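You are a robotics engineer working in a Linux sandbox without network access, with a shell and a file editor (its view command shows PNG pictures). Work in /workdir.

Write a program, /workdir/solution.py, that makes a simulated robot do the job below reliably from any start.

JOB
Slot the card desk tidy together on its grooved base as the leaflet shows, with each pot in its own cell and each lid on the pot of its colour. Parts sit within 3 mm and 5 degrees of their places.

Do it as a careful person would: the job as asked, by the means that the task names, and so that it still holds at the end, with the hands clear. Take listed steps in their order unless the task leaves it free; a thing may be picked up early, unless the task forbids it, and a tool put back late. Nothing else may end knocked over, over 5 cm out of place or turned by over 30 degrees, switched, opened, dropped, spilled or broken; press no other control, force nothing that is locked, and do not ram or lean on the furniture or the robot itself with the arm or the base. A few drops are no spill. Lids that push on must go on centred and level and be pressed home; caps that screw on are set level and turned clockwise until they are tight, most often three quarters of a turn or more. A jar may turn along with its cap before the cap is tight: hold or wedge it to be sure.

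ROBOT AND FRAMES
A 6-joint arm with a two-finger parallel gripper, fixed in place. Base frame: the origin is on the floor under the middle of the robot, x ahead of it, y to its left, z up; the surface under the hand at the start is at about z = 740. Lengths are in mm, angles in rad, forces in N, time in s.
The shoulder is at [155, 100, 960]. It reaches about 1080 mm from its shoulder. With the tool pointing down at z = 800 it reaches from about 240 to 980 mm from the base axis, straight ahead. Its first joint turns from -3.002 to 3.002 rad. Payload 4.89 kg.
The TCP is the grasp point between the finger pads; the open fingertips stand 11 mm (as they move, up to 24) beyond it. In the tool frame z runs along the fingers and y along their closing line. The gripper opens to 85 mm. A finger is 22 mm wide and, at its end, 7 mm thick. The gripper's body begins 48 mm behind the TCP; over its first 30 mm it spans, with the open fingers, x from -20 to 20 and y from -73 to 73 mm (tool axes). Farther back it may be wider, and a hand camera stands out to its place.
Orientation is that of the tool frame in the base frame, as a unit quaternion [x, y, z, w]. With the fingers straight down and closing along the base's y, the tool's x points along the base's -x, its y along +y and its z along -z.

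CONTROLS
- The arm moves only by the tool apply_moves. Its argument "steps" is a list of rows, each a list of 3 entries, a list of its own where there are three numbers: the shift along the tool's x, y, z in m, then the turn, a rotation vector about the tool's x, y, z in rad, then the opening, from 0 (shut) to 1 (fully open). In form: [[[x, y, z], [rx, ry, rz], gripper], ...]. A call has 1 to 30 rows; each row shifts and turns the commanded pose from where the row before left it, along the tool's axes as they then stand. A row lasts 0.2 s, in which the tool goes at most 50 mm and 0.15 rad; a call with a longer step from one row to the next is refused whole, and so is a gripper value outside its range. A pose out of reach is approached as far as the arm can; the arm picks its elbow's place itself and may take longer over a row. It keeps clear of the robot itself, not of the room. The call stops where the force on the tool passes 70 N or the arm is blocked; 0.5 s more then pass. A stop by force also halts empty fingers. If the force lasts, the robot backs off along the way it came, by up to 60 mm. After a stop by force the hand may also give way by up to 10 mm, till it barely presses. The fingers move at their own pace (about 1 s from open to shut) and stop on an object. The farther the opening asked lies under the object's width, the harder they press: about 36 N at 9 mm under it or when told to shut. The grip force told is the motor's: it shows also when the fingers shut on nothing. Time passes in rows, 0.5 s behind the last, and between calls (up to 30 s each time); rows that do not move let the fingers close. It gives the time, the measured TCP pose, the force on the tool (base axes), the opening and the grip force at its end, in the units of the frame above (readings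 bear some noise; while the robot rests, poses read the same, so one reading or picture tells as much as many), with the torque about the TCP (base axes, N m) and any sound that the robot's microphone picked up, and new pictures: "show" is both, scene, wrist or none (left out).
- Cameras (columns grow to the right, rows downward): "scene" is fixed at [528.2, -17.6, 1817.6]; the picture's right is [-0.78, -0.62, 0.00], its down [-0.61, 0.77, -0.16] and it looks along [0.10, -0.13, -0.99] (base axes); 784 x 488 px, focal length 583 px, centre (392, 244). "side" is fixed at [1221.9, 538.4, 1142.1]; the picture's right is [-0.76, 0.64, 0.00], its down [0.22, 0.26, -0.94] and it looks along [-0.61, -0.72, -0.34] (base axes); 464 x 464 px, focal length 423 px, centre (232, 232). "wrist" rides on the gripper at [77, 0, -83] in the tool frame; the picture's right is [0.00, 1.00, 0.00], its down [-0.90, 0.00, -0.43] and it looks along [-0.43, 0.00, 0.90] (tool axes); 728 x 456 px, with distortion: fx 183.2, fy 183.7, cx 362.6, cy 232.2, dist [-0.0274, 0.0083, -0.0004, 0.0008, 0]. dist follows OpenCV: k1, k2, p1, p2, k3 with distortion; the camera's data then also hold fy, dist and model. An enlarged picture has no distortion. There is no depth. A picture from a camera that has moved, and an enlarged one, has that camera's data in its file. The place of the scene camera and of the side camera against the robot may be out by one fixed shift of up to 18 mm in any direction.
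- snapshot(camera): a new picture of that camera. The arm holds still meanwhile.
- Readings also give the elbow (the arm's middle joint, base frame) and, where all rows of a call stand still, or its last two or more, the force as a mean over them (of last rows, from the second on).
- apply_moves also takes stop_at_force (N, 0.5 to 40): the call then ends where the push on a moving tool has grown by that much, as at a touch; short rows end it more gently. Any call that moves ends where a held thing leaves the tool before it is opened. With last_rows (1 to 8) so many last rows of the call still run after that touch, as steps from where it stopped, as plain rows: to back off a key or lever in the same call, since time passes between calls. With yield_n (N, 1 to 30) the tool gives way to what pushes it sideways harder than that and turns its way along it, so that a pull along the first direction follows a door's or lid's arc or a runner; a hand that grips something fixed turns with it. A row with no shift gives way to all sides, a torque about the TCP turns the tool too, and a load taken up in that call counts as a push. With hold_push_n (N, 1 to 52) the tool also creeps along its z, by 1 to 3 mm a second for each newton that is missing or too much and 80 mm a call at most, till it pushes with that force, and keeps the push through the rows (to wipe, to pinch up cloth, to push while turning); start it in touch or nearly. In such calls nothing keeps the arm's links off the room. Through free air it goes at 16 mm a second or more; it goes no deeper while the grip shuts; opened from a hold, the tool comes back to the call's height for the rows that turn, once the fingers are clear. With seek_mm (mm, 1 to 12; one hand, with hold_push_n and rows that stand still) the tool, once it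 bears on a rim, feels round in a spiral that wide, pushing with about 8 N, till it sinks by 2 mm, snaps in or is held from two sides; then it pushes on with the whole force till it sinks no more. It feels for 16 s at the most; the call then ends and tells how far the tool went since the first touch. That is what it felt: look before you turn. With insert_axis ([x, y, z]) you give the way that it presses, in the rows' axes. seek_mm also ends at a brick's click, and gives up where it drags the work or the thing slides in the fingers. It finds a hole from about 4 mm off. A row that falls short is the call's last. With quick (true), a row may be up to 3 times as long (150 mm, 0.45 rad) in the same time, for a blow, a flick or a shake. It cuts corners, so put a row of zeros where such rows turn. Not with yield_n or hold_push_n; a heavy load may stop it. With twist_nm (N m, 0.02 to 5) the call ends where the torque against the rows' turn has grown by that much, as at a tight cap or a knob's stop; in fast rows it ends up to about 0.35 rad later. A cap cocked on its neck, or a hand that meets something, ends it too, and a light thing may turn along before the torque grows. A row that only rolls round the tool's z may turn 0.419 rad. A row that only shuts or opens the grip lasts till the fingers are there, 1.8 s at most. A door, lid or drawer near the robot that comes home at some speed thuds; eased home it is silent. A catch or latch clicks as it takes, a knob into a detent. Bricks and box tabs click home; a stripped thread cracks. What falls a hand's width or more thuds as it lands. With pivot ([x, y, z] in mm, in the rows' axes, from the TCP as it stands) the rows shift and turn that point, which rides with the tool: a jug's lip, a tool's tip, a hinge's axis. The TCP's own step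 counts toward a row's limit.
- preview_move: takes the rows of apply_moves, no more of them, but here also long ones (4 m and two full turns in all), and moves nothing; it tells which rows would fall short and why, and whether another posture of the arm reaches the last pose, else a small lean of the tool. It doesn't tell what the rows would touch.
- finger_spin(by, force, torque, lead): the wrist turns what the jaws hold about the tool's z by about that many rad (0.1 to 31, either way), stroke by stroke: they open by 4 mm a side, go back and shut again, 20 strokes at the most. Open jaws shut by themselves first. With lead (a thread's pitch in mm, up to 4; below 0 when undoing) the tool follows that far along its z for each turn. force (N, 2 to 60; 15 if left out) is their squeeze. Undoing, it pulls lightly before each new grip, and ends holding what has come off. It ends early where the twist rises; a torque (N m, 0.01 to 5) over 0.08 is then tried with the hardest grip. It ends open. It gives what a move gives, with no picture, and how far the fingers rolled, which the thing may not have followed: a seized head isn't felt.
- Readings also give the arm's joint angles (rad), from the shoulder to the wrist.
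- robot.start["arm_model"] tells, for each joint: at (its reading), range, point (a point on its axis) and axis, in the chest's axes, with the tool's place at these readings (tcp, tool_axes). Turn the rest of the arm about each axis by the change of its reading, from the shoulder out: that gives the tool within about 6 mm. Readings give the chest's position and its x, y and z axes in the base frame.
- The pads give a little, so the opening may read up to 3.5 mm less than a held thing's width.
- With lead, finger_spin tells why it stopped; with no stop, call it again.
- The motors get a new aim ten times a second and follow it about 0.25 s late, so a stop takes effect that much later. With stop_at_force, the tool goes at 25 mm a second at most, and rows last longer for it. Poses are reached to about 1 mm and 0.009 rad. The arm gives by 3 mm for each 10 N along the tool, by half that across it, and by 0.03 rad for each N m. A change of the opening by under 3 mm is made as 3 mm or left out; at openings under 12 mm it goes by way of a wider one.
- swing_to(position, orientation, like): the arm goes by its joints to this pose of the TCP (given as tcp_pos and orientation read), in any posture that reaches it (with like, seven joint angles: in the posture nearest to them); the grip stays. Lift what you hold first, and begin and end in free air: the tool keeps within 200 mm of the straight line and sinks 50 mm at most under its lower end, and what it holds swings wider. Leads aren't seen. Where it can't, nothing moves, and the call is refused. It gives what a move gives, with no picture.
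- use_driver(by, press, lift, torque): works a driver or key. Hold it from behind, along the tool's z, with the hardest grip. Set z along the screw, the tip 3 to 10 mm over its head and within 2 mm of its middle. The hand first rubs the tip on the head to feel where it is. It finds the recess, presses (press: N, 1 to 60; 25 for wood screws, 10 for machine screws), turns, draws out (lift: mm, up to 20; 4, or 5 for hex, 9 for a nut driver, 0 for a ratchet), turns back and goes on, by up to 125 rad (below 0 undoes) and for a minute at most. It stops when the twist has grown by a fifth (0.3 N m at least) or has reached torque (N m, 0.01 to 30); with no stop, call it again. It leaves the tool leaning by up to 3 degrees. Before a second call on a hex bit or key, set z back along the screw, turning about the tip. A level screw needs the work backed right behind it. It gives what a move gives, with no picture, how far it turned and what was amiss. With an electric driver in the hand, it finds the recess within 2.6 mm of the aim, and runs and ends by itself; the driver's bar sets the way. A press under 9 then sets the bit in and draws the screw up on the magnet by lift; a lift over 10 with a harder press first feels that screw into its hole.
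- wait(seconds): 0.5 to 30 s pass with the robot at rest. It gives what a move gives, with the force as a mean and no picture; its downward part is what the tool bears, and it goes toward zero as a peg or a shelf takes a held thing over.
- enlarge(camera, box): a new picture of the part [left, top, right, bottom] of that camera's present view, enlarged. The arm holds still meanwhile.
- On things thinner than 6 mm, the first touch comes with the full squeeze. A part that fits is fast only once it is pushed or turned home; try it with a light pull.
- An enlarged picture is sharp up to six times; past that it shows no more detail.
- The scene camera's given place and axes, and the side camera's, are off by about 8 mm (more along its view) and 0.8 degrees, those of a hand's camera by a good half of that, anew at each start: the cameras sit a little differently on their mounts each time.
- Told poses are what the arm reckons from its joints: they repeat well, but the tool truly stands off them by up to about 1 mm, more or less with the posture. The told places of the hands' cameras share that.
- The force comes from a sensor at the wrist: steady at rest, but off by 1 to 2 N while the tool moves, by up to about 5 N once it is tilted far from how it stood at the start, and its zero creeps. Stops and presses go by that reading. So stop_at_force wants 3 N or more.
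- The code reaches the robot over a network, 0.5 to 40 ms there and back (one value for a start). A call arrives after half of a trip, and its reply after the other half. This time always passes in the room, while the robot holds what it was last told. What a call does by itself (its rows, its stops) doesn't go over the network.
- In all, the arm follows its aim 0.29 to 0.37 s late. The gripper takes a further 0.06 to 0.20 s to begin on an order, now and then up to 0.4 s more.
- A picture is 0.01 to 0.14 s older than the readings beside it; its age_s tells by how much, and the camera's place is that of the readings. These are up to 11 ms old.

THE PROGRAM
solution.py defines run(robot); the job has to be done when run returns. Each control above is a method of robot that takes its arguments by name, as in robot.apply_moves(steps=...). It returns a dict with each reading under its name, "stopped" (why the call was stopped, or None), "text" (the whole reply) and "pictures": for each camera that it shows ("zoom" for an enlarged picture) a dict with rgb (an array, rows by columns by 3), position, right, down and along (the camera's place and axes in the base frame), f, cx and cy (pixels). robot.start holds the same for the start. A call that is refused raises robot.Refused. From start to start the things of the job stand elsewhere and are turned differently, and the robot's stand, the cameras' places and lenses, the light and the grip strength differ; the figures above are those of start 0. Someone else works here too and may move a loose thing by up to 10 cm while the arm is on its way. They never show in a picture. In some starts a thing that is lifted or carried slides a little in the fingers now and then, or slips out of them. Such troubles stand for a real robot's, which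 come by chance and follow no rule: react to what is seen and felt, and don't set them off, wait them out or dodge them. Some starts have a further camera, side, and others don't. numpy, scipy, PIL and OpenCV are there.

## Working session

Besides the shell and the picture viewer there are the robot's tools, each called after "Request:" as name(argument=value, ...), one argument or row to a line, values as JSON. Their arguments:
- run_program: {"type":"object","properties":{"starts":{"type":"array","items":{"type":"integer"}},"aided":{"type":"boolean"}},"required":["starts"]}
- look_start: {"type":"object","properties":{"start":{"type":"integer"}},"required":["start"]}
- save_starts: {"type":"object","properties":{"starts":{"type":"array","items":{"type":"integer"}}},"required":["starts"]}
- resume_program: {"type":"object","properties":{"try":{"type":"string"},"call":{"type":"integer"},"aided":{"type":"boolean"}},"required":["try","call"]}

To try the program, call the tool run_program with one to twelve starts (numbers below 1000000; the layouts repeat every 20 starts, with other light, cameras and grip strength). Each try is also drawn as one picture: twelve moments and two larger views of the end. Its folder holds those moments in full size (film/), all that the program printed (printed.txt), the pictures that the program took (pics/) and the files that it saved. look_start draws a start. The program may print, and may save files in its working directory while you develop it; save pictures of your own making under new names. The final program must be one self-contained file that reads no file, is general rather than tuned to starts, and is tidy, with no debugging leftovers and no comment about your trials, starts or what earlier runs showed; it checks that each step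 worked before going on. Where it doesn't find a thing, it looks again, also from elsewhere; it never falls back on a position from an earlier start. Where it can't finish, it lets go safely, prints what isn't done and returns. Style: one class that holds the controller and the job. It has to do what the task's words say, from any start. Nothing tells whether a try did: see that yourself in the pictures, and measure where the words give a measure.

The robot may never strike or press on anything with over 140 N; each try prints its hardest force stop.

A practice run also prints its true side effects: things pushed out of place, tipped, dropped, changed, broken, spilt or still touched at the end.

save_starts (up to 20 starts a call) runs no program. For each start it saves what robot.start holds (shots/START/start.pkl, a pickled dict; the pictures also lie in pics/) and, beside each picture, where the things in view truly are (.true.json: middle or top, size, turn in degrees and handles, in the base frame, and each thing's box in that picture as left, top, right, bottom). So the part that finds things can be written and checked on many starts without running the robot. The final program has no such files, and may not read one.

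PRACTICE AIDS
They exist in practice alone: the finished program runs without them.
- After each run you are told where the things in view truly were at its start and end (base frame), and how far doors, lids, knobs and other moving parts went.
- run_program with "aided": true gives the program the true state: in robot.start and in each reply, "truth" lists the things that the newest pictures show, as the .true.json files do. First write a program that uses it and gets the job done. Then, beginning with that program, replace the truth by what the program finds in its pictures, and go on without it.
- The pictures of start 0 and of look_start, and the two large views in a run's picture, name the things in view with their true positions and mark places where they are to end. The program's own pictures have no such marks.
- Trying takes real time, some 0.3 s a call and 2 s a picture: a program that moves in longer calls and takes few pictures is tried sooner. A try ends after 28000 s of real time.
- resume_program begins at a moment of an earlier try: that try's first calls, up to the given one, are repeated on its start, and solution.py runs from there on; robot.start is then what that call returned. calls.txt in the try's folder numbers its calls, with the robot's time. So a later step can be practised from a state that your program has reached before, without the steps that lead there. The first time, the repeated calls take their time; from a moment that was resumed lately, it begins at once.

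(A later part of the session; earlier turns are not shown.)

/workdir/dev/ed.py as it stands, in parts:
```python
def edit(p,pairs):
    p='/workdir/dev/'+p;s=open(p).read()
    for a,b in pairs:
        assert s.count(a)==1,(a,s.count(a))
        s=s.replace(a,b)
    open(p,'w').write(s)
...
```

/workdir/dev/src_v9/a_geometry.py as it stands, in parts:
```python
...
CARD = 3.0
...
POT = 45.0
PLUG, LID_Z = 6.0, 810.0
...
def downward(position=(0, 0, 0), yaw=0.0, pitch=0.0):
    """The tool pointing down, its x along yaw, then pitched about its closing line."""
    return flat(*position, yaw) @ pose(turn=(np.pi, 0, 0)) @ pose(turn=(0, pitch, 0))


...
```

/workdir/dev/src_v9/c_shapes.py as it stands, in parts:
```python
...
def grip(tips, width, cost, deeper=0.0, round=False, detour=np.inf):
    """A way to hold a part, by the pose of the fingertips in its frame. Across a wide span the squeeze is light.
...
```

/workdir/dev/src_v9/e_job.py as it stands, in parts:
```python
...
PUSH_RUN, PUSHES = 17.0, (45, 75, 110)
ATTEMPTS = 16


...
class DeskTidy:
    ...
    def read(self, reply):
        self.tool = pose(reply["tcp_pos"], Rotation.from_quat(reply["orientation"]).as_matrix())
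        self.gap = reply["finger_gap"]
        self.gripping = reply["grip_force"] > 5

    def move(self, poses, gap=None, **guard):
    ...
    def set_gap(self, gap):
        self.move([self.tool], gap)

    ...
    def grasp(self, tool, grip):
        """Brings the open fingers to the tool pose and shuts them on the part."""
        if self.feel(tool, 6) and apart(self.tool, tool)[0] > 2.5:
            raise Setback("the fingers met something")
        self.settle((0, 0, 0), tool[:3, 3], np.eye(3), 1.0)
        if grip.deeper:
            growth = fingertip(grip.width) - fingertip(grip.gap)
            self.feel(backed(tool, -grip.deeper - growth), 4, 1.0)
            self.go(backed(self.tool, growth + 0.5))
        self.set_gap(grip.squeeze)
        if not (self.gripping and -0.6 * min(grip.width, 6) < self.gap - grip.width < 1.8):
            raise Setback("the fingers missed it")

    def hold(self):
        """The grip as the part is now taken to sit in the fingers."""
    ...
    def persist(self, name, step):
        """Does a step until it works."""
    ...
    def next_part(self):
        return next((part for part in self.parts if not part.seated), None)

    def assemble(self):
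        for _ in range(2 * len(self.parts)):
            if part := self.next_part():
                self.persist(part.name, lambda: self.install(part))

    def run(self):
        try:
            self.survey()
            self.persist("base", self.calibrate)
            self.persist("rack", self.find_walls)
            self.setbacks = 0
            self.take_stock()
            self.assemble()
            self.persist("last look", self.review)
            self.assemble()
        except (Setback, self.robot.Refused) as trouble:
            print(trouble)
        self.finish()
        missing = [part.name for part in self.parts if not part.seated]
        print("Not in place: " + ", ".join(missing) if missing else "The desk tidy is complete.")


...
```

```bash
cd /workdir; cat dev/src/c_shapes.py; cat dev/ed.py dev/sh.sh dev/build.py
```

```text
from b_arm import *


# ---------------------------------------------------------------- shapes of the things

def edge_model(edges, boxes, spacing):
    """Points along edges given as (start, end, face normal, face normal, bright side), and solid boxes."""
    rows = []
    for start, end, first, second, bright in edges:
        start, end = np.array(start, float), np.array(end, float)
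        margin = min(1 / length(end - start), 1 / 3)
        for t in np.linspace(margin, 1 - margin, max(2, int(length(end - start) / spacing))):
            rows.append([start + t * (end - start), unit(end - start), first, second, bright])
    points, along, first, second, bright = np.array(rows, float).transpose(1, 0, 2)
    return Record(points=points, along=along, first=first, second=second, bright=bright, boxes=boxes)


def joined(pieces):
    """One edge model from pieces given as (pose, edge model)."""
    ways = {name: np.concatenate([getattr(model, name) @ T[:3, :3].T for T, model in pieces])
            for name in ("along", "first", "second", "bright")}
    return Record(points=np.concatenate([apply(T, model.points) for T, model in pieces]),
                  boxes=[b for T, model in pieces for b in placed(T, model.boxes)], **ways)


def loop(points, face, lit=0):
    """The edges of a level polygon, anticlockwise; lit is 1 where its inside is the brighter side."""
    points = np.array(points, float)
    outs = np.cross(unit(np.roll(points, -1, 0) - points), UP)
    return [(start, end, face, out, -lit * out) for start, end, out in zip(points, np.roll(points, -1, 0), outs)]


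def ring(half_x, half_y, z, face=UP, lit=0, y=0.0):
    return loop([(-half_x, y - half_y, z), (half_x, y - half_y, z),
                 (half_x, y + half_y, z), (-half_x, y + half_y, z)], face, lit)


def base_edges():
    """The label, the grooves and the rim. The origin is the middle of the top; the label lies towards -y."""
    grooves = [ring(GROOVE_LENGTH / 2, GROOVE_WIDTH / 2, 0, lit=-1, y=y) for y in (-PITCH, 0, PITCH)]
    rim = ring(92, 72.5, 0)[::2] + ring(99.5, 65, 0)[1::2]
    return ring(30, 4, 0, lit=1, y=-65), sum(grooves, []), rim


def grip(tips, width, cost, deeper=0.0, round=False, detour=np.inf):
    """A way to hold a part, by the pose of the fingertips in its frame. Across a wide span the squeeze is light.

    deeper is how much farther the fingers may go, unless they touch what the part lies on. detour is the
    cost of getting from this hold to one with which the part can be seated, where that is sure to work.
    """
    return Record(pose=backed(tips, fingertip(width)), width=width, gap=width + 12, cost=cost, deeper=deeper,
                  squeeze=width - 2 if width > 20 else 0.0, round=round, detour=detour)


ON_RAILS = Record(ys=np.array(LANES[1:]) - RACK_PITCH / 2, z=RAIL_HEIGHT, slotted=False, on_base=False)
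IN_LANES = Record(ys=LANES, z=0.0, slotted=True, on_base=False)
IN_GROOVES = Record(ys=(-PITCH, 0, PITCH), z=-GROOVE_DEPTH, slotted=True, on_base=True)


def rests(hull, turn, cost, site=ON_RAILS):
    """Ways to set a part down for a new hold. The cost tells how far that leaves it from a good hold."""
    points = apply(pose(turn=turn), corners(hull))
    middle = (points.min(0) + points.max(0)) / 2
    stance = pose(-np.array([*middle[:2], points[:, 2].min()]), turn)
    return [Record(pose=flat(x, y, site.z, np.radians(yaw)) @ stance, cost=cost + abs(x) / 25, site=site)
            for y, yaw, x in product(site.ys, range(0, 360, 180 if site.slotted else 30), (0, -25, 25))]


TAPS = np.array([(0, 0), (0, 1), (0, -1), (0, 0), (1, 0), (-1, 0), (1, 1), (-1, -1), (1, -1), (-1, 1),
                 (0, 2), (0, -2), (2, 0), (-2, 0)])
SLIT_TAPS = np.array([(0, y) for y in (0, 1, -1, 0, 2, -2, 1, -1, 3, -3, 4, -4, 5, -5, 2.5, -2.5, 3.5, -3.5)])


def fit_of(entry, caught, press, stride):
    """How a part goes into an opening: how deep, under which height it is sure to be in, with what force,
    and in which steps along its x and y the opening is felt for."""
    return Record(entry=entry, caught=caught, press=press, stride=np.array(stride))


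def shape(kind, model, marks, hull, sides, grips, rests, seat, play, coloured=None):
    """What is known of a kind of part. Its origin is the middle of its underside.

    marks are edges that stand out from above, sides is the order of its symmetry, and play is how far off
    it may be from where it is expected.
    """
    rng = np.random.default_rng(0)
    body = [apply(middle, rng.uniform(-1, 1, (int(np.prod(half) / 25) + 1, 3)) * np.maximum(half - 1.2, 0))
            for middle, half in coloured or model.boxes]
    bounds = middle, half = box(*np.column_stack([corners(model.boxes).min(0), corners(model.boxes).max(0)]))
    halo = apply(middle, np.array(list(product(np.linspace(-1, 1, 5), repeat=3))) * (half + 7) * (half > CARD))
    turns = [flat(0, 0, 0, 2 * np.pi * k / sides) for k in range(sides)]
    grips = [g for g in grips if clearance(g.pose[None], hand_boxes(g.gap), model.boxes)[0] > 1]
    hub = (coloured or [bounds])[0][0][:3, 3]
    return Record(kind=kind, model=model, hull=corners(hull), body=np.concatenate(body), bounds=bounds, half=half,
                  halo=np.unique(halo[distances(halo, [bounds])[:, 0] > 5], axis=0), turns=turns, seat=seat,
                  play=np.array(play), thin=half[1] < CARD, hub=hub, marks=edge_model(marks, [], 20.0),
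                  grips=[replaced(g, pose=turn @ g.pose) for turn in turns for g in grips],
                  rests=[replaced(rest, pose=rest.pose @ turn) for turn in turns for rest in rests])


def spanning_grips(points, leans, beyond):
    """Grips across a pot or a lid's plate, the fingertips a little beyond one of the points."""
    return [grip(backed(downward(point, yaw, pitch), -beyond), POT, 6.0)
            for point, yaw, pitch in product(points, (0, np.pi), np.radians(leans))]


def wall_model(half, height, slots, slots_up):
    """A slotted wall that runs along x; the mouths of its slots are chamfered."""
    gap, depth, wide, high = 1.9, 21.0, 2.3, 4.5
    ends = [-half] + [slot + side * gap for slot in slots for side in (-1, 1)] + [half]
    spine, root, waist, mouth = np.abs(height * slots_up - np.array([height, depth, high, 0]))
    outline, boxes = [(-half, spine)], [box(half, CARD / 2, (spine, root))]
    for left, right in zip(ends[::2], ends[1::2]):
        outline += [(left, root)] * (left != -half)
        outline += [(left, waist), (left + wide, mouth), (right - wide, mouth), (right, waist)]
        outline += [(right, root)] * (right != half)
        boxes.append(box((left, right), CARD / 2, (spine, waist)))
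        boxes.append(box((left + wide, right - wide), CARD / 2, (root, mouth)))
    points = np.insert(np.array(outline + [(half, spine)]), 1, 0.0, axis=1)
    across = np.array([0.0, 1.0, 0.0])
    normals = np.cross(unit(np.roll(points, -1, 0) - points), across) * (1 if slots_up else -1)
    edges = []
    for i, (point, following) in enumerate(zip(points, np.roll(points, -1, 0))):
        edges.append((point - across * CARD / 2, point + across * CARD / 2, normals[i - 1], normals[i], 0 * UP))
        for face in (across, -across):
            edges.append((point + face * CARD / 2, following + face * CARD / 2, face, normals[i], 0 * UP))
    return edge_model(edges, boxes, 3.0)


def wall_shape(kind, half, height, slots, slots_up, holds, seat):
    """A wall is pinched by its faces, best between two slots with the camera towards its nearer end.

    One that lies flat is taken across its height and stood on end in a slit, where it can be pinched,
    if need be first by its upper end to turn it round.
    """
    hull, grips = [box(half, CARD / 2, (0, height))], []
    overturned, lying = pose((0, 0, height), (np.pi, 0, 0)), pose((0, 0, height / 2), (-np.pi / 2, 0, 0))
    for (x, dear), yaw, pitch in product(holds + ((half - 8, 5),), (0, np.pi), np.radians(range(-50, 51, 10))):
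        for pads, shallow in ((31, 0), (40, 1), (height + 3, 4)):
            tips = backed(downward((x, 0, pads + 5 * abs(np.sin(pitch))), yaw, pitch), -14)
            cost = dear + (yaw > 0 and x > 0) * 2.5 + abs(pitch) * 3.5 + shallow
            grips += [grip(tips, CARD, cost), grip(overturned @ tips, CARD, cost)]
    grips += [grip(downward((half - depth, 0, height / 2), yaw, pitch), CARD, depth / 40, detour=12.0)
              for depth, yaw, pitch in product((32, 50), (0, np.pi), np.radians((-90, 90)))]
    solid = [x for x in (0, 14, 25, 38, 50, 62, half - 5.5) if x < half - 5 and min(abs(x - s) for s in slots) > 7]
    for x, side, yaw, pitch in product(solid, (-1, 1), (0, np.pi), np.radians((0, -30, 30, -40, 40))):
        tips = downward((side * x, 0, 0.7), yaw, pitch) @ pose((11 * np.sign(pitch), 0, 0))
        grips.append(grip(lying @ tips, height, 8 + abs(x - 45) / 15 + abs(pitch) * 3, deeper=3.5))
    stands = rests(hull, (0, 0, 0), 0, IN_LANES) + rests(hull, (np.pi / 2, 0, 0), 12)
    stands += rests(hull, (0, np.pi / 2, 0), 4, IN_LANES) + rests(hull, (0, np.pi / 2, 0), 4, IN_GROOVES)
    return shape(kind, wall_model(half, height, slots, slots_up), ring(half, 2, height, lit=1), hull, 2, grips,
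                 stands, seat, (2, 1, 1, 0.04, 0.01, 0.01))


def pot_shape(height):
    """An open square pot, pinched by one of its sides."""
    outer, inner = POT / 2, POT / 2 - CARD
    mouth = ring(inner, inner, height, lit=-1)
    edges = ring(outer, outer, height) + mouth + ring(outer, outer, 0, -UP)
    boxes = [box(outer, outer, (0, CARD))]
    for side in (-1, 1):
        boxes.append(box((side * inner, side * outer), outer, (0, height)))
        boxes.append(box(outer, (side * inner, side * outer), (0, height)))
        edges += [((side * outer, other * outer, 0), (side * outer, other * outer, height),
                   (side, 0, 0), (0, other, 0), 0 * UP) for other in (-1, 1)]
    rim = (0, outer - CARD / 2, height)
    grips = [grip(backed(downward(rim, yaw, np.radians(side * lean)), -depth), CARD, lean / 15)
             for lean, depth in ((0, min(height - 45.5, 24.0)), (25, 15.0), (45, 13.0))
             for side in ((-1, 1) if lean else (1,)) for yaw in (0, np.pi)]
    grips += spanning_grips([(0, 0, z) for z in (20, height / 2, height - 20)], range(0, 360, 45), 6)
    hull = [box(outer, outer, (0, height))]
    stands = rests(hull, (0, 0, 0), 0) + rests(hull, (0, np.pi / 2, 0), 8)
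    return shape("pot", edge_model(edges, boxes, 2.5), mouth, hull, 4, grips, stands,
                 fit_of(42.0, 35.0, 6.0, (1.3, 1.3)), (2, 2, 1.5, 0.03, 0.03, 0.04))


def turned_edges(profile, sides=16):
    """The facet edges of a round body; profile lists (radius, height) from its foot to its top."""
    profile = np.array(profile, float)
    normals = unit(np.diff(profile, axis=0)[:, ::-1] * (1, -1))
    step = 2 * np.pi / sides

    def spun(pair, k):
        return np.array([pair[0] * np.cos(k * step), pair[0] * np.sin(k * step), pair[1]])

    edges = [(spun(point, k - 0.5), spun(point, k + 0.5), spun(below, k), spun(above, k), 0 * UP)
             for point, below, above in zip(profile[1:], normals, normals[1:]) for k in range(sides)]
    return edges + [(spun(low, k), spun(high, k), spun(normal, k - 0.5), spun(normal, k + 0.5), 0 * UP)
                    for low, high, normal in zip(profile, profile[1:], normals) if normal[0] > 0.9
                    for k in range(sides)]


def lid_shape():
    """A plate with a plug under it, held by its round knob."""
    outer, plug, top, knob, height = POT / 2, 18.75, PLUG + CARD, 7.85, 26.0
    edges = ring(outer, outer, top) + ring(outer, outer, PLUG, -UP) + ring(plug, plug, 0.3, -UP)
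    edges += turned_edges([(5, 13), (7.1, 13.8), (knob, 15.7), (knob, 23.3), (7.1, 25.2), (5, height), (0, height)])
    card = [box(outer, outer, (PLUG, top)), box(plug, plug, (0, PLUG))]
    model = edge_model(edges, card + [box(5.3, 5.3, (top, height - 0.5))], 2.5)
    grips = [grip(downward((0, 0, top + 2.5 + 11 * abs(np.sin(pitch))), yaw, pitch), 2 * knob, yaw + 8 * abs(pitch),
                  round=True) for yaw, pitch in product((0, np.pi / 4), np.radians((0, -25, 25, -45, 45)))]
    grips += spanning_grips([(0, 0, PLUG + 1)], range(70, 291, 10), 4)
    stands = [rest for lean, cost in ((0, 0), (25, 2), (45, 5), (132, 12))
              for rest in rests(model.boxes, (0, np.radians(lean), 0), cost)]
    return shape("lid", model, ring(7, 7, height, lit=1), card, 4, grips, stands, fit_of(PLUG, 3.5, 8.0, (1.0, 1.0)),
                 (2, 2, 2, 0.05, 0.05, 0.04), coloured=card[:1])


BASE = edge_model(sum(base_edges(), []), [box(100, 73, (TABLE_Z - BASE_Z, 0))], 3.0)
BASE.marks = edge_model(base_edges()[0] * 3 + base_edges()[1], [], 20.0)

# The rack's origin is the middle of its board's top. The short walls stand in the four lanes towards -y.
RAILS = [y + side * 4.5 for y in LANES for side in (-1, 1)]
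RACK_RIM = ring(99, 119, 0, lit=1)
RACK = edge_model(RACK_RIM + [edge for y in RAILS for edge in ring(RAIL_REACH, 2.5, RAIL_HEIGHT, y=y)],
                  [box(99, 119.5, (TABLE_Z - BOARD_Z, 0))]
                  + [box(RAIL_REACH, (y - 2.5, y + 2.5), (0, RAIL_HEIGHT)) for y in RAILS], 3.0)
RACK.marks = edge_model(RACK_RIM, [], 20.0)

# The board on which some of the pots and lids stand.
BOARD = edge_model(ring(155, 119, 0, lit=1), [box(155, 119, (TABLE_Z - BOARD_Z, 0))], 20.0)

# The leaflet's origin is the middle of its lower edge; it leans back towards +y.
SHEET = pose(turn=(np.radians(60), 0, 0))
LEAFLET_BOXES = placed(SHEET, [box(210, (0, 297), 2)]) + [box(210, (60, 200), (0, 100))]

SLIT = fit_of(GROOVE_DEPTH, 4.0, 4.0, (0.0, 0.7))
LONG_WALL = wall_shape("long wall", 88.0, 52.0, (-75, -25, 25, 75), True, ((50, 0), (0, 3)), SLIT)
SHORT_WALL = wall_shape("short wall", 63.0, 42.0, (-50, 0, 50), False, ((25, 0),), fit_of(42.0, 36.5, 6.0, (3.0, 2.0)))
LOW_POT, LID = pot_shape(58.0), lid_shape()
KNOB = np.array(list(product((-2, 2), (-2, 2), (19, 22))))
RACKED = [SHORT_WALL] * 4 + [LONG_WALL] * 3

# A lid that falls on its pot may stick across the diagonal of the mouth, with its knob on the rim.
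WEDGED = [flat(0, 0, 12, yaw) @ pose(turn=(1.2, 0, 0)) @ flat(0, 0, 0, spin) @ pose(-LID.hub)
          for yaw, spin in product(np.radians((45, 135, 225, 315)), np.radians((0, 22, 45, 68)))]


def centre(part):
    return apply(part.pose, part.form.bounds[0][:3, 3])


def lies_low(part):
    """Whether a part is a fallen wall or a lid, on or near the table."""
    flat_wall = part.form.thin and abs(part.pose[2, 1]) > 0.7
    return (flat_wall or part.form is LID) and apply(part.pose, part.form.hull)[:, 2].min() < BASE_Z + 8


def standing(form, T):
    """A pose and its play. If it is nearly level on one of the known surfaces, it is made exactly so."""
    level = min(LEVELS, key=lambda z: abs(z - T[2, 3]))
    if T[2, 2] < 0.995 or abs(level - T[2, 3]) > 3:
        return T, form.play
    return flat(*T[:2, 3], level, heading(T)), form.play * (1, 1, 0.2, 1 if form.thin else 0.2, 0.2, 1)


def push_points(frame, half):
    """Where a lying box can be pushed: a point on a side, the level way into it, and whether it is central."""
    level = np.argsort(np.abs(frame[2, :3]))[:2]
    for (i, j), side, offset in product(permutations(level), (-1, 1), (0, -0.4, 0.4, -0.9, 0.9)):
        point = frame[:3, 3] + side * half[i] * frame[:3, i] + offset * half[j] * frame[:3, j]
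        yield point, unit(-side * frame[:3, i] * (1, 1, 0)), abs(offset) < 0.5


def pushed(frame, half, point, shift):
    """The pose of a lying box after a point of it has been pushed along; it turns about its centre of friction."""
    lever = (point - frame[:3, 3]) * (1, 1, 0)
    angle = np.cross(lever, shift)[2] / (half @ half / 3 + lever @ lever)
    return pose(point + shift, UP * angle) @ pose(-point) @ frame


def leaflet_steps():
    """The places to fill, in the leaflet's order: (name, shape, colour, pose on the base)."""
    back, front = PITCH / 2, -PITCH / 2
    steps = [(f"{name} long wall", LONG_WALL, "grey", flat(0, y, -GROOVE_DEPTH))
             for name, y in (("back", PITCH), ("middle", 0), ("front", -PITCH))]
    steps += [(f"short wall {k + 1}", SHORT_WALL, "grey", flat((k - 1.5) * PITCH, 0, 0, np.pi / 2)) for k in range(4)]
    pots = {"blue": (LOW_POT, PITCH, back), "orange": (pot_shape(78.0), 0, back),
            "teal": (pot_shape(92.0), -PITCH, back), "green": (LOW_POT, PITCH, front),
            "yellow": (LOW_POT, 0, front), "red": (LOW_POT, -PITCH, front)}
    steps += [(f"{colour} pot", form, colour, flat(x, y, 0)) for colour, (form, x, y) in pots.items()]
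    steps += [(f"{colour} lid", LID, colour, flat(*pots[colour][1:], LID_Z - BASE_Z))
              for colour in ("green", "yellow", "red", "blue")]
    return steps
def edit(p,pairs):
    p='/workdir/dev/'+p;s=open(p).read()
    for a,b in pairs:
        assert s.count(a)==1,(a,s.count(a))
        s=s.replace(a,b)
    open(p,'w').write(s)
def swap(p,start,end,new):
    p='/workdir/dev/'+p;s=open(p).read()
    assert s.count(start)==1,(start,s.count(start))
    a=s.index(start);b=s.index(end,a+1) if end else len(s)
    open(p,'w').write(s[:a]+new+s[b:])
clean(){ sed 's/  */ /g; s/{.stop_at_force.: \([0-9.]*\)}/feel\1/; s/stopped in row.*/STOP/; s/\[ /[/g' | cut -c1-150; }
show(){ awk -v a="$2" -v b="$3" 'match($0,/^\[[0-9]+/){n=substr($0,2,RLENGTH-1)+0} n>=a&&n<=b' runs/$1/log.txt | clean | head -${4:-70}; }
brief(){ show $1 $2 $3 5000 | grep -E "CHOOSE|grip w|hunt|!!|FORGET|JUDGE|PARK|grasp|stopped" | head -${4:-50}; }
import sys,re,glob
text=''
for f in sorted(glob.glob('/workdir/dev/src/[a-z]_*.py')):
    s=open(f).read()
    s=re.sub(r'\Afrom [a-z]_\w+ import \*\n','',s)
    text+=s
if len(sys.argv)>1:
    for name in sys.argv[1:]: text+='\n\n'+open(f'/workdir/dev/{name}.py').read()
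open('/workdir/solution.py','w').write(text)
print(len(text.splitlines()),'lines')
```

```bash
cd /workdir; . dev/sh.sh; grep -n "grasp\|missed" runs/039_start56/log.txt | head -12; grep -n "gripping\|grip_force" -r dev/src dev/debug.py dev/exp4.py; cat dev/t_names.py | head -40
```

```text
54:[58 t111 c33]   grasp [ 0.01 -0.35  0.69 -0.18  0.2  -0.  ] gap 2.8 15.3 F [0.3, 0.1, 0.4]
82:[90 t162 c37]   grasp [ 0.4   0.47  0.39 -0.05 -0.02  0.02] gap 2.8 15.0 F [0.2, 0.0, 0.4]
102:[113 t202 c42]   grasp [ 0.19 -0.32 -0.22  0.11  0.46  0.27] gap 2.8 15.3 F [0.0, 0.5, 0.3]
125:[139 t243 c44]   grasp [ 0.19  0.24  0.34 -0.14  0.25  0.07] gap 2.8 15.4 F [0.4, 0.3, 0.1]
143:[160 t282 c47]   grasp [ 0.69 -0.36  0.33  0.11 -0.14  0.29] gap 2.8 15.5 F [0.4, 0.2, 0.2]
160:[179 t317 c50]   grasp [-0.29  0.33 -0.16 -0.2  -0.51  0.09] gap 2.8 15.4 F [0.1, 0.1, -0.2]
176:[197 t352 c53]   grasp [-0.37  0.41  0.43 -0.1  -0.21  0.03] gap 2.8 15.5 F [0.0, 0.1, 0.2]
193:[215 t385 c56]   grasp [ 0.06  0.3  -0.36  0.42  0.07  0.02] gap 2.8 15.3 F [0.3, 0.0, 0.3]
215:[239 t433 c59]   grasp [-0.35  0.23  0.01 -0.31  0.06  0.22] gap 2.8 15.1 F [-0.2, 0.0, -0.1]
234:[259 t479 c69]   grasp [-0.11 -0.47 -0.2   0.24  0.09 -0.01] gap 45.1 2.3 F [0.2, 0.2, 0.0]
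235:!! teal pot: the fingers missed it
263:[298 t598 c118]   grasp [ 0.14 -0.02  0.08  0.03 -0.08 -0.04] gap 45.1 3.5 F [-0.1, 0.1, 0.3]
dev/src/e_job.py:39:        self.gripping = reply["grip_force"] > 5
dev/src/e_job.py:49:            if self.held and (self.gap < 0.4 * self.held.grip.width or not self.gripping):
dev/src/e_job.py:567:        if not (self.gripping and -0.6 * min(grip.width, 6) < self.gap - grip.width < 1.8):
dev/debug.py:82:        finally: s.say('  grasp', twist(inverse(tool) @ s.tool) * DEG, 'gap', s.gap, s.robot.last['grip_force'], 'F', s.robot.last['force'])
import ast,collections,sys
src=open('/workdir/solution.py').read();t=ast.parse(src)
use=collections.Counter()
for n in ast.walk(t):
    if isinstance(n,ast.Name) and isinstance(n.ctx,ast.Load): use[n.id]+=1
    if isinstance(n,ast.Attribute) and isinstance(n.ctx,ast.Load): use[n.attr]+=1
    if isinstance(n,ast.Constant) and isinstance(n.value,str): use[n.value]+=1
for n in ast.walk(t):
    if isinstance(n,(ast.FunctionDef,ast.ClassDef)) and not use[n.name]: print('unused def',n.name)
    if isinstance(n,ast.Name) and isinstance(n.ctx,ast.Store) and not use[n.id] and n.id!='_': print('unused name',n.id,n.lineno)
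    if isinstance(n,ast.Call) and getattr(n.func,'id','')=='Record':
        for k in n.keywords:
            if k.arg and not use[k.arg]: print('unused field',k.arg,n.lineno)
    if isinstance(n,ast.FunctionDef):
        loads={m.id for m in ast.walk(n) if isinstance(m,ast.Name) and isinstance(m.ctx,ast.Load)}
        for a in n.args.args:
            if a.arg not in loads and a.arg!='self': print('unused arg',n.name,a.arg)
        for m in ast.walk(n):
            if isinstance(m,ast.Name) and isinstance(m.ctx,ast.Store) and m.id not in loads and m.id!='_': print('unused local',n.name,m.id)
print('long lines',[i+1 for i,l in enumerate(src.splitlines()) if len(l)>120])
```

```bash
cd /workdir; cat dev/debug.py | head -120; cat dev/t_lidvar.py
```

```text
import pickle, time, traceback, builtins
LOGFILE = open('log.txt', 'w')
def note(*a, flush=True):
    builtins.print(*a, file=LOGFILE, flush=True)
def print(*a):
    note('!!', *a); builtins.print(f'[{Spy.calls}]', *a)
np.set_printoptions(precision=2, suppress=True, linewidth=200)
DEG = np.array([1, 1, 1, 57.3, 57.3, 57.3])
_fit = fit
LOG, VIEWS = [], {}
def fit(views, model, guess, sigma, others=(), climbs=1):
    r = _fit(views, model, guess, sigma, others, climbs)
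    import sys
    caller = sys._getframe(1).f_code.co_name
    if caller == 'refine': caller = sys._getframe(2).f_code.co_name
    if caller == 'right_way_round': caller = 'flip'
    LOG.append(dict(caller=caller, views=[(getattr(v, 'n', -1), v.pose, v.gains, v.screens) for v in views], model=model,
                    guess=guess, sigma=sigma, others=list(others), climbs=climbs, pose=r.pose, support=r.support))
    if caller not in ("recognise", "hunt", "rate"):
        note(f'      fit#{len(LOG) - 1} {caller} pic {[getattr(v, "n", -1) for v in views]} sup {r.support:.2f}/{r.asked}', twist(inverse(guess) @ r.pose) * DEG)
    return r
_recognise = recognise
def recognise(view, form, colour, outline, others):
    r = _recognise(view, form, colour, outline, others)
    note(f'      recognise pic {view.n} {colour} {form.kind} merit {r.merit:.2f} at', apply(r.pose, form.bounds[0][:3, 3]), f'tilt {np.degrees(np.arccos(r.pose[2, 2])):.0f}')
    return r

_hunt = hunt
def hunt(views, form, colour, *a):
    r = _hunt(views, form, colour, *a)
    if r.merit:
        k = max(i for i, e in enumerate(LOG) if e['pose'] is r.pose)
        note(f'      hunt#{k} pics {[v.n for v in views]} {colour} {form.kind} merit {r.merit:.2f} sup {r.support:.2f}/{r.asked} at', apply(r.pose, form.bounds[0][:3, 3]), 'up', r.pose[2, :3])
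    else: note(f'      hunt pics {[v.n for v in views]} nothing')
    return r

class Spy:
    clock = calls = 0
    def __init__(s, robot):
        s.robot, s.start, s.Refused, s.n, s.last = robot, robot.start, robot.Refused, 0, robot.start
    def __getattr__(s, name):
        def call(**k):
            s.n += 1; Spy.calls = s.n
            s.last = getattr(s.robot, name)(**k)
            s.clock = s.last.get('clock', s.clock)
            return s.last
        return call

class Debug(DeskTidy):
    goal = None
    def say(s, *a):
        note(f'[{s.robot.n} t{s.robot.clock:.0f} c{time.process_time():.0f}]', *a, flush=True)
    def move(s, poses, gap=None, **guard):
        try:
            return super().move(poses, gap, **guard)
        finally:
            r = s.robot.last
            if s.goal is not None and s.held:
                s.say('   ', {k: v for k, v in guard.items() if k != 'insert_axis'} or '', 'in goal', twist(inverse(s.goal) @ s.tool @ s.held.pose) * DEG,
                      'F', r['force'], 'gap', r['finger_gap'], (r['stopped'] or '')[:40])
            elif r['stopped']:
                s.say('    stopped', r['stopped'][:200], s.tool[:3, 3], 'F', r['force'], 'gap', r['finger_gap'])
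    def look(s, middle, span, camera='wrist'):
        v = super().look(middle, span, camera); v.n = s.robot.n; VIEWS[v.n] = (v.pose, v.gains, v.screens)
        return v
    def tip_in(s, goal, butt):
        s.goal = goal
        try: super().tip_in(goal, butt)
        finally: s.goal = None
    def push_in(s, goal):
        s.goal = goal
        try: super().push_in(goal)
        finally: s.goal = None
    def choose_grip(s, part):
        s.say('CHOOSE', part.name, 'at', centre(part), 'up', part.pose[2, :3], 'yaw', round(np.degrees(heading(part.pose))))
        g = super().choose_grip(part)
        if g is None: return g
        s.say('  grip w', g.width, g.pose[:3, 3], 'z', g.pose[:3, 2], 'x', g.pose[:3, 0], 'tilt', round(np.degrees(np.arccos(-(part.pose @ g.pose)[2, 2]))))
        return g
    def grasp(s, tool, grip):
        try: super().grasp(tool, grip)
        finally: s.say('  grasp', twist(inverse(tool) @ s.tool) * DEG, 'gap', s.gap, s.robot.last['grip_force'], 'F', s.robot.last['force'])
    def check_hold(s, view):
        before = s.held.pose
        super().check_hold(view)
        s.say('  hold change (tool axes)', twist(s.held.pose @ inverse(before)) * DEG)
    def forget(s, part):
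        super().forget(part)
        s.say('  FORGET', part.name, part.spot, s.robot.last['stopped'] or '', s.robot.last.get('sound', ''))
    def press(s, height):
        s.say('PRESS', height); f = s.feel
        def feel(*a):
            r = f(*a); s.say('   pressed to', corners(placed(s.tool, finger_boxes(0)))[:, 2].min() - height, r); return r
        s.feel = feel
        try: super().press(height)
        finally: del s.feel
    def choose_push(s, part):
        r = super().choose_push(part); s.say('PUSH from (part axes)', apply(inverse(part.pose @ part.form.bounds[0]), r[0][:3, 3] - UP * 24), 'z', r[[0, -1], 2, 3] - 25.5, 'shift in base axes', s.base[:3, :3].T @ (r[-1] - r[0])[:3, 3]); return r
    def review(s):
        s.say('REVIEW'); super().review()
    def search(s, part, spot, guesses):
        s.say('SEARCH', part.name, spot); super().search(part, spot, guesses)
    def park(s):
        s.say('PARK')
        super().park()
    def calibrate(s):
        super().calibrate()
        s.say('mount', twist(s.mounts['wrist']) * DEG, 'base', twist(s.base) * DEG, 'gains', s.gains)
    def judge(s, part):
        r = super().judge(part)
        m = part.form.bounds[0]
        if length(centre(part) - (s.base @ part.place @ m)[:3, 3]) < 25:
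            e = min((twist(inverse(s.base @ part.place @ m) @ part.pose @ t @ m) for t in part.form.turns), key=lambda e: length(e[3:]))
            s.say('JUDGE', part.name, part.seated, e * DEG, 'base', twist(s.base)[[0, 1, 5]] * DEG[[0, 1, 5]])
        return r

JOB = Debug
def run(robot):
    t0 = time.time()
    job = JOB(Spy(robot))
import pickle,sys
from show import *
S=pickle.load(open('/tmp/lids.pkl','rb'))
def lid(profile,low=6.0,outer=22.5):
    plug,top=18.75,9.0
    edges=ring(outer,outer,top)+ring(outer,outer,low,-UP)+ring(plug,plug,0.3,-UP)+turned_edges(profile+[(0,26)])
    return edge_model(edges,LID.model.boxes,2.5)
V={'0':lid([(5,13),(7.1,13.8),(7.85,15.7),(7.85,23.3),(7.1,25.2),(5,26)]),
   '1':lid([(6,13),(7.45,13.6),(8.05,15),(8.05,24),(7.45,25.4),(6,26)]),
   '2':lid([(6,13),(7.45,13.6),(8.05,15),(8.05,24),(7.45,25.4),(6,26)],6.8),
   '3':lid([(6.5,13),(7.6,13.45),(8.05,14.5),(8.05,24.5),(7.6,25.55),(6.5,26)],6.8),
   '4':lid([(6.5,13.3),(7.6,13.75),(8.05,14.8),(8.05,24.5),(7.6,25.55),(6.5,26)],6.8,22.6),
   '5':lid([(6,13),(7.45,13.6),(8.05,15),(8.05,24),(7.45,25.4),(6,26)],7.5,22.6)}
S=S[int(sys.argv[1])::3]
res={k:{} for k in V}
for e in S:
    for v in e.views: v.image=v.image.astype(np.float32)
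    for name,M in V.items():
        if e.kind=='hand':
            # recover the lid's pose in the tool from the logged model
            A=np.linalg.lstsq(np.c_[LID.model.points,np.ones(len(LID.model.points))],e.model.points,rcond=None)[0]
            H=np.eye(4);H[:3,:3]=A[:3].T;H[:3,3]=A[3];m=joined([(H,M)])
            a=fit(e.views,m,e.guess,e.sigma);b=fit(e.views,m,e.guess,(3,0.6,3,0.02,0.07,0.09),climbs=2)
            dz=(b.pose@H)[2,3]-(e.guess@H)[2,3]
        else:
            a=fit(e.views,M,e.guess,e.sigma,e.others);b=fit(e.views,M,e.guess,2.5*LID.play,e.others,2);dz=b.pose[2,3]-e.guess[2,3]
        res[name].setdefault(e.kind,[]).append((a.support,b.support-a.support,dz))
    for v in e.views: v.image=None
for name in V:
    print(name,' | '.join('%s sup %.2f gain>.12 %2d/%d dz %.1f sd %.1f'%(kind,np.mean(r,0)[0],(np.array(r)[:,1]>.12).sum(),len(r),np.mean(r,0)[2],np.std(r,0)[2]) for kind,r in sorted(res[name].items())))
```

```bash
cd /workdir/dev; python3 - <<'E'
from ed import *
edit('src/e_job.py',[
('''        self.gap = reply["finger_gap"]
        self.gripping = reply["grip_force"] > 5
''','''        self.gap, self.grip_force = reply["finger_gap"], reply["grip_force"]
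'''),
('self.held.grip.width or not self.gripping):','self.held.grip.width or self.grip_force < 2):'),
('''        self.set_gap(grip.squeeze)
        if not (self.gripping and -0.6 * min(grip.width, 6) < self.gap - grip.width < 1.8):
''','''        self.set_gap(grip.squeeze)
        if grip.squeeze and self.grip_force < 8:
            self.set_gap(grip.squeeze - 3)
        if self.grip_force < 4 or not -0.6 * min(grip.width, 6) < self.gap - grip.width < 1.8:
'''),
('''            self.persist("last look", self.review)
            self.assemble()
''','''            for _ in range(REVIEWS):
                self.persist("last look", self.review)
                if not self.next_part():
                    break
                self.assemble()
'''),
('ATTEMPTS = 16\n','ATTEMPTS, REVIEWS = 16, 4\n'),
])
edit('src/c_shapes.py',[
('PLUG + CARD, 7.85, 26.0','PLUG + CARD, 8.05, 26.0'),
('[(5, 13), (7.1, 13.8), (knob, 15.7), (knob, 23.3), (7.1, 25.2), (5, height), (0, height)]','[(6, 13), (7.45, 13.6), (knob, 15), (knob, 24), (7.45, 25.4), (6, height), (0, height)]'),
('''    grips = [grip(downward((0, 0, top + 2.5 + 11 * abs(np.sin(pitch))), yaw, pitch), 2 * knob, yaw + 8 * abs(pitch),
''','''    grips = [grip(downward((0, 0, top + 2.5 + 11 * abs(np.sin(pitch))), yaw, pitch), 15.7, yaw + 8 * abs(pitch),
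'''),
])
E
python3 build.py; python3 t_names.py; grep -h "grasp.*gap 1[3-7]" ../runs/039_*/log.txt | awk '{for(i=1;i<=NF;i++) if($i=="gap") print $(i+1), $(i+2)}' | sort | uniq -c | sort -k2 | head -40; python3 build.py debug
```

```text
1795 lines
unused def __init__
long lines []
      1 15.2 40.9
      1 15.2 42.4
      1 15.5 39.6
      1 15.5 39.8
      1 15.5 39.9
      1 15.5 40.0
      2 15.5 40.4
      1 15.5 40.5
      1 15.5 40.7
      1 15.5 40.9
      1 15.5 41.8
      1 15.5 42.2
      1 15.5 42.3
      1 15.6 33.4
      1 15.6 33.5
      1 15.6 33.7
      1 15.6 33.8
      1 15.6 33.9
      2 15.6 34.7
      1 15.6 35.0
      1 15.6 42.8
      1 15.6 43.0
      1 15.6 43.1
      1 15.6 43.2
      1 15.7 42.5
      1 15.7 42.6
      1 15.7 42.7
      1 15.7 43.0
1924 lines
```

```bash
cd /workdir/dev; python3 - <<'E'
from ed import *
edit('src/c_shapes.py',[
('''    outer, plug, top, knob, height = POT / 2, 18.75, PLUG + CARD, 8.05, 26.0
''','''    outer, plug, top, knob, pinched, height = POT / 2, 18.75, PLUG + CARD, 8.05, 15.7, 26.0
'''),
('yaw, pitch), 15.7, yaw','yaw, pitch), pinched, yaw'),
])
E
python3 build.py; python3 t_names.py; python3 build.py debug
```

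```text
1795 lines
unused def __init__
long lines []
1924 lines
```

Request:
run_program(
  starts=[56,43,76,97,44,45],
)

```text
start 56: the program ran to its end; ended at 913 s after 490 calls; force stops 0; side effects: none; picture: runs/040_start56/film.png
truly, at the start (base frame, mm): grooved base middle [672.0, -119.0, 749.0], turned -146.0 degrees; long card wall middle [887.0, 3.0, 775.0], turned -142.0 degrees; long card wall middle [908.0, -23.0, 775.0], turned -142.0 degrees; long card wall middle [929.0, -50.0, 775.0], turned -142.0 degrees; short card wall middle [803.0, 110.0, 770.0], turned -142.0 degrees; short card wall middle [824.0, 83.0, 770.0], turned -142.0 degrees; short card wall middle [845.0, 57.0, 770.0], turned -142.0 degrees; short card wall middle [866.0, 30.0, 770.0], turned -142.0 degrees; teal card pot middle [514.0, -594.0, 763.0], turned -65.0 degrees; orange card pot middle [826.0, -155.0, 779.0], turned -30.0 degrees; blue card pot middle [504.0, -335.0, 778.0], turned -134.0 degrees; blue card lid middle [225.0, -372.0, 753.0], turned -26.0 degrees; red card pot middle [574.0, -250.0, 778.0], turned 52.0 degrees; red card lid middle [415.0, -191.0, 753.0], turned 122.0 degrees; yellow card pot middle [627.0, -531.0, 769.0], turned -155.0 degrees; yellow card lid middle [540.0, -402.0, 762.0], turned -118.0 degrees
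truly, at the end (base frame, mm): grooved base middle [672.0, -119.0, 749.0], turned -145.0 degrees; long card wall middle [702.0, -161.0, 774.0], turned -145.0 degrees; long card wall middle [673.0, -119.0, 774.0], turned -145.0 degrees; long card wall middle [645.0, -78.0, 774.0], turned -145.0 degrees; short card wall middle [735.0, -77.0, 779.0], turned -56.0 degrees; short card wall middle [694.0, -105.0, 779.0], turned -56.0 degrees; short card wall middle [653.0, -133.0, 779.0], turned -55.0 degrees; short card wall middle [611.0, -162.0, 779.0], turned 124.0 degrees; teal card pot middle [727.0, -112.0, 804.0], turned 34.0 degrees; orange card pot middle [687.0, -140.0, 797.0], turned 124.0 degrees; blue card pot middle [646.0, -169.0, 787.0], turned -146.0 degrees; blue card lid middle [647.0, -169.0, 823.0], turned 124.0 degrees; red card pot middle [700.0, -71.0, 787.0], turned 35.0 degrees; red card lid middle [701.0, -72.0, 823.0], turned 34.0 degrees; yellow card pot middle [659.0, -99.0, 787.0], turned -56.0 degrees; yellow card lid middle [659.0, -98.0, 823.0], turned 124.0 degrees
[275] teal pot: it needs another hold
[490] The desk tidy is complete.

start 43: the program ran to its end; ended at 844 s after 502 calls; force stops 0; side effects: none; picture: runs/040_start43/film.png
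truly, at the start (base frame, mm): grooved base middle [643.0, -117.0, 749.0], turned -138.0 degrees; long card wall middle [841.0, 20.0, 775.0], turned -138.0 degrees; long card wall middle [863.0, -5.0, 775.0], turned -138.0 degrees; long card wall middle [886.0, -31.0, 775.0], turned -138.0 degrees; short card wall middle [750.0, 122.0, 770.0], turned -138.0 degrees; short card wall middle [773.0, 96.0, 770.0], turned -138.0 degrees; short card wall middle [795.0, 71.0, 770.0], turned -138.0 degrees; short card wall middle [818.0, 45.0, 770.0], turned -138.0 degrees; teal card pot middle [373.0, -325.0, 795.0], turned -19.0 degrees; orange card pot middle [708.0, -276.0, 779.0], turned -50.0 degrees; blue card pot middle [469.0, -299.0, 778.0], turned -134.0 degrees; blue card lid middle [480.0, -193.0, 762.0], turned 88.0 degrees; red card pot middle [346.0, -470.0, 775.0], turned 154.0 degrees; red card lid middle [576.0, 11.0, 753.0], turned 141.0 degrees; yellow card pot middle [588.0, -531.0, 769.0], turned -88.0 degrees; yellow card lid middle [342.0, -218.0, 754.0], turned -88.0 degrees
truly, at the end (base frame, mm): grooved base middle [642.0, -118.0, 749.0], turned -138.0 degrees; long card wall middle [674.0, -156.0, 774.0], turned -138.0 degrees; long card wall middle [641.0, -118.0, 774.0], turned -138.0 degrees; long card wall middle [608.0, -81.0, 774.0], turned -138.0 degrees; short card wall middle [697.0, -68.0, 779.0], turned -48.0 degrees; short card wall middle [660.0, -101.0, 779.0], turned 132.0 degrees; short card wall middle [622.0, -135.0, 779.0], turned 132.0 degrees; short card wall middle [585.0, -168.0, 779.0], turned 131.0 degrees; teal card pot middle [695.0, -103.0, 804.0], turned 132.0 degrees; orange card pot middle [658.0, -136.0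, 797.0], turned 132.0 degrees; blue card pot middle [619.0, -171.0, 787.0], turned -139.0 degrees; blue card lid middle [619.0, -170.0, 823.0], turned -49.0 degrees; red card pot middle [662.0, -67.0, 787.0], turned 132.0 degrees; red card lid middle [661.0, -67.0, 823.0], turned 131.0 degrees; yellow card pot middle [624.0, -99.0, 787.0], turned -48.0 degrees; yellow card lid middle [624.0, -98.0, 823.0], turned 42.0 degrees
[416] red lid: it is no longer where it was
[502] The desk tidy is complete.

start 76: the program ran to its end; ended at 1106 s after 606 calls; force stops 0; side effects: none; picture: runs/040_start76/film.png
truly, at the start (base frame, mm): grooved base middle [672.0, -119.0, 749.0], turned -146.0 degrees; long card wall middle [887.0, 3.0, 775.0], turned -142.0 degrees; long card wall middle [908.0, -23.0, 775.0], turned -142.0 degrees; long card wall middle [929.0, -50.0, 775.0], turned -142.0 degrees; short card wall middle [802.0, 110.0, 770.0], turned -142.0 degrees; short card wall middle [824.0, 83.0, 770.0], turned -142.0 degrees; short card wall middle [845.0, 57.0, 770.0], turned -142.0 degrees; short card wall middle [866.0, 30.0, 770.0], turned -142.0 degrees; teal card pot middle [515.0, -594.0, 763.0], turned -65.0 degrees; orange card pot middle [826.0, -155.0, 779.0], turned -30.0 degrees; blue card pot middle [504.0, -334.0, 778.0], turned -134.0 degrees; blue card lid middle [225.0, -372.0, 753.0], turned -26.0 degrees; red card pot middle [574.0, -250.0, 778.0], turned 52.0 degrees; red card lid middle [415.0, -190.0, 753.0], turned 122.0 degrees; yellow card pot middle [627.0, -531.0, 769.0], turned -155.0 degrees; yellow card lid middle [540.0, -402.0, 762.0], turned -118.0 degrees
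truly, at the end (base frame, mm): grooved base middle [670.0, -119.0, 749.0], turned -146.0 degrees; long card wall middle [697.0, -160.0, 774.0], turned -146.0 degrees; long card wall middle [669.0, -119.0, 774.0], turned 34.0 degrees; long card wall middle [641.0, -78.0, 774.0], turned -146.0 degrees; short card wall middle [731.0, -77.0, 779.0], turned -56.0 degrees; short card wall middle [689.0, -105.0, 779.0], turned -56.0 degrees; short card wall middle [649.0, -133.0, 779.0], turned -56.0 degrees; short card wall middle [607.0, -161.0, 779.0], turned 124.0 degrees; teal card pot middle [724.0, -111.0, 804.0], turned -146.0 degrees; orange card pot middle [683.0, -139.0, 797.0], turned 124.0 degrees; blue card pot middle [642.0, -167.0, 787.0], turned 124.0 degrees; blue card lid middle [643.0, -167.0, 823.0], turned 124.0 degrees; red card pot middle [695.0, -70.0, 787.0], turned 34.0 degrees; red card lid middle [694.0, -70.0, 823.0], turned 34.0 degrees; yellow card pot middle [655.0, -99.0, 787.0], turned -56.0 degrees; yellow card lid middle [654.0, -99.0, 823.0], turned 124.0 degrees
[96] middle long wall: it slipped out of the fingers
[312] teal pot: it needs another hold
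[336] teal pot: something is in the way
[368] green pot: it slipped out of the fingers
[517] yellow lid: it is not seen in its place
[606] The desk tidy is complete.

start 97: the program ran to its end; ended at 946 s after 542 calls; force stops 0; side effects: none; picture: runs/040_start97/film.png
truly, at the start (base frame, mm): grooved base middle [719.0, -176.0, 749.0], turned -137.0 degrees; long card wall middle [939.0, -24.0, 775.0], turned -137.0 degrees; long card wall middle [962.0, -49.0, 775.0], turned -137.0 degrees; long card wall middle [986.0, -74.0, 775.0], turned -137.0 degrees; short card wall middle [845.0, 75.0, 770.0], turned -137.0 degrees; short card wall middle [869.0, 50.0, 770.0], turned -137.0 degrees; short card wall middle [892.0, 25.0, 770.0], turned -137.0 degrees; short card wall middle [916.0, 1.0, 770.0], turned -137.0 degrees; teal card pot middle [345.0, -320.0, 763.0], turned 42.0 degrees; orange card pot middle [483.0, -179.0, 779.0], turned -104.0 degrees; blue card pot middle [561.0, -384.0, 778.0], turned -135.0 degrees; blue card lid middle [375.0, -255.0, 753.0], turned 103.0 degrees; red card pot middle [326.0, -376.0, 769.0], turned -29.0 degrees; red card lid middle [358.0, -569.0, 753.0], turned -170.0 degrees; yellow card pot middle [905.0, -208.0, 769.0], turned -155.0 degrees; yellow card lid middle [634.0, -344.0, 762.0], turned -14.0 degrees
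truly, at the end (base frame, mm): grooved base middle [716.0, -178.0, 749.0], turned -137.0 degrees; long card wall middle [751.0, -215.0, 774.0], turned -137.0 degrees; long card wall middle [716.0, -178.0, 774.0], turned -137.0 degrees; long card wall middle [682.0, -142.0, 774.0], turned -137.0 degrees; short card wall middle [771.0, -127.0, 779.0], turned -47.0 degrees; short card wall middle [735.0, -161.0, 779.0], turned 133.0 degrees; short card wall middle [698.0, -195.0, 779.0], turned 133.0 degrees; short card wall middle [661.0, -229.0, 779.0], turned 133.0 degrees; teal card pot middle [771.0, -162.0, 804.0], turned -137.0 degrees; orange card pot middle [734.0, -196.0, 797.0], turned 43.0 degrees; blue card pot middle [697.0, -231.0, 787.0], turned -137.0 degrees; blue card lid middle [698.0, -231.0, 823.0], turned -47.0 degrees; red card pot middle [736.0, -125.0, 787.0], turned 133.0 degrees; red card lid middle [736.0, -125.0, 823.0], turned 133.0 degrees; yellow card pot middle [700.0, -160.0, 787.0], turned 133.0 degrees; yellow card lid middle [700.0, -160.0, 823.0], turned 43.0 degrees
[291] teal pot: it needs another hold
[542] The desk tidy is complete.

start 44: the program ran to its end; ended at 887 s after 487 calls; force stops 0; side effects: none; picture: runs/040_start44/film.png
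truly, at the start (base frame, mm): grooved base middle [455.0, 483.0, 749.0], turned -101.0 degrees; long card wall middle [527.0, 722.0, 775.0], turned -90.0 degrees; long card wall middle [561.0, 722.0, 775.0], turned -90.0 degrees; long card wall middle [595.0, 722.0, 775.0], turned -90.0 degrees; short card wall middle [391.0, 722.0, 770.0], turned -90.0 degrees; short card wall middle [425.0, 722.0, 770.0], turned -90.0 degrees; short card wall middle [459.0, 722.0, 770.0], turned -90.0 degrees; short card wall middle [493.0, 722.0, 770.0], turned -90.0 degrees; teal card pot middle [391.0, -36.0, 786.0], turned 36.0 degrees; orange card pot middle [644.0, 334.0, 783.0], turned 74.0 degrees; blue card pot middle [493.0, 220.0, 778.0], turned -89.0 degrees; blue card lid middle [459.0, 322.0, 762.0], turned -110.0 degrees; red card pot middle [501.0, -74.0, 769.0], turned -135.0 degrees; red card lid middle [566.0, 299.0, 762.0], turned -6.0 degrees; yellow card pot middle [300.0, 408.0, 769.0], turned 120.0 degrees; yellow card lid middle [507.0, 119.0, 762.0], turned 70.0 degrees
truly, at the end (base frame, mm): grooved base middle [454.0, 479.0, 749.0], turned -101.0 degrees; long card wall middle [503.0, 470.0, 774.0], turned -101.0 degrees; long card wall middle [454.0, 479.0, 774.0], turned -101.0 degrees; long card wall middle [405.0, 488.0, 774.0], turned -101.0 degrees; short card wall middle [467.0, 553.0, 779.0], turned -10.0 degrees; short card wall middle [458.0, 504.0, 779.0], turned -10.0 degrees; short card wall middle [449.0, 455.0, 779.0], turned -11.0 degrees; short card wall middle [440.0, 405.0, 779.0], turned -10.0 degrees; teal card pot middle [488.0, 524.0, 804.0], turned -100.0 degrees; orange card pot middle [478.0, 476.0, 797.0], turned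 -101.0 degrees; blue card pot middle [468.0, 425.0, 787.0], turned 169.0 degrees; blue card lid middle [468.0, 425.0, 823.0], turned 79.0 degrees; red card pot middle [438.0, 533.0, 787.0], turned 170.0 degrees; red card lid middle [438.0, 533.0, 823.0], turned -100.0 degrees; yellow card pot middle [428.0, 484.0, 787.0], turned 169.0 degrees; yellow card lid middle [428.0, 483.0, 823.0], turned -11.0 degrees
[308] yellow pot: it is no longer where it was
[487] The desk tidy is complete.

start 45: the program ran to its end; ended at 1152 s after 669 calls; force stops 0; side effects: none; picture: runs/040_start45/film.png
truly, at the start (base frame, mm): grooved base middle [730.0, -129.0, 749.0], turned -140.0 degrees; long card wall middle [962.0, 6.0, 775.0], turned -139.0 degrees; long card wall middle [984.0, -20.0, 775.0], turned -139.0 degrees; long card wall middle [1006.0, -45.0, 775.0], turned -139.0 degrees; short card wall middle [873.0, 109.0, 770.0], turned -139.0 degrees; short card wall middle [895.0, 83.0, 770.0], turned -139.0 degrees; short card wall middle [917.0, 58.0, 770.0], turned -139.0 degrees; short card wall middle [940.0, 32.0, 770.0], turned -139.0 degrees; teal card pot middle [320.0, -456.0, 786.0], turned 167.0 degrees; orange card pot middle [740.0, -521.0, 779.0], turned -80.0 degrees; blue card pot middle [575.0, -335.0, 778.0], turned -134.0 degrees; blue card lid middle [407.0, -430.0, 762.0], turned 71.0 degrees; red card pot middle [529.0, -535.0, 778.0], turned 133.0 degrees; red card lid middle [483.0, -186.0, 753.0], turned 76.0 degrees; yellow card pot middle [412.0, -251.0, 769.0], turned 60.0 degrees; yellow card lid middle [515.0, -439.0, 762.0], turned -57.0 degrees
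truly, at the end (base frame, mm): grooved base middle [725.0, -135.0, 749.0], turned -140.0 degrees; long card wall middle [757.0, -173.0, 774.0], turned -140.0 degrees; long card wall middle [725.0, -135.0, 774.0], turned -140.0 degrees; long card wall middle [692.0, -97.0, 774.0], turned -140.0 degrees; short card wall middle [782.0, -86.0, 779.0], turned -50.0 degrees; short card wall middle [744.0, -118.0, 779.0], turned -49.0 degrees; short card wall middle [705.0, -151.0, 779.0], turned 131.0 degrees; short card wall middle [667.0, -183.0, 779.0], turned 130.0 degrees; teal card pot middle [779.0, -121.0, 804.0], turned 40.0 degrees; orange card pot middle [740.0, -154.0, 797.0], turned -140.0 degrees; blue card pot middle [702.0, -187.0, 787.0], turned -50.0 degrees; blue card lid middle [703.0, -187.0, 823.0], turned -140.0 degrees; red card pot middle [748.0, -83.0, 787.0], turned 40.0 degrees; red card lid middle [748.0, -83.0, 823.0], turned -50.0 degrees; yellow card pot middle [708.0, -116.0, 787.0], turned -50.0 degrees; yellow card lid middle [707.0, -116.0, 823.0], turned -140.0 degrees
[366] orange pot: it does not go in
[391] teal pot: it slipped out of the fingers
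[422] teal pot: it needs another hold
[669] The desk tidy is complete.
```

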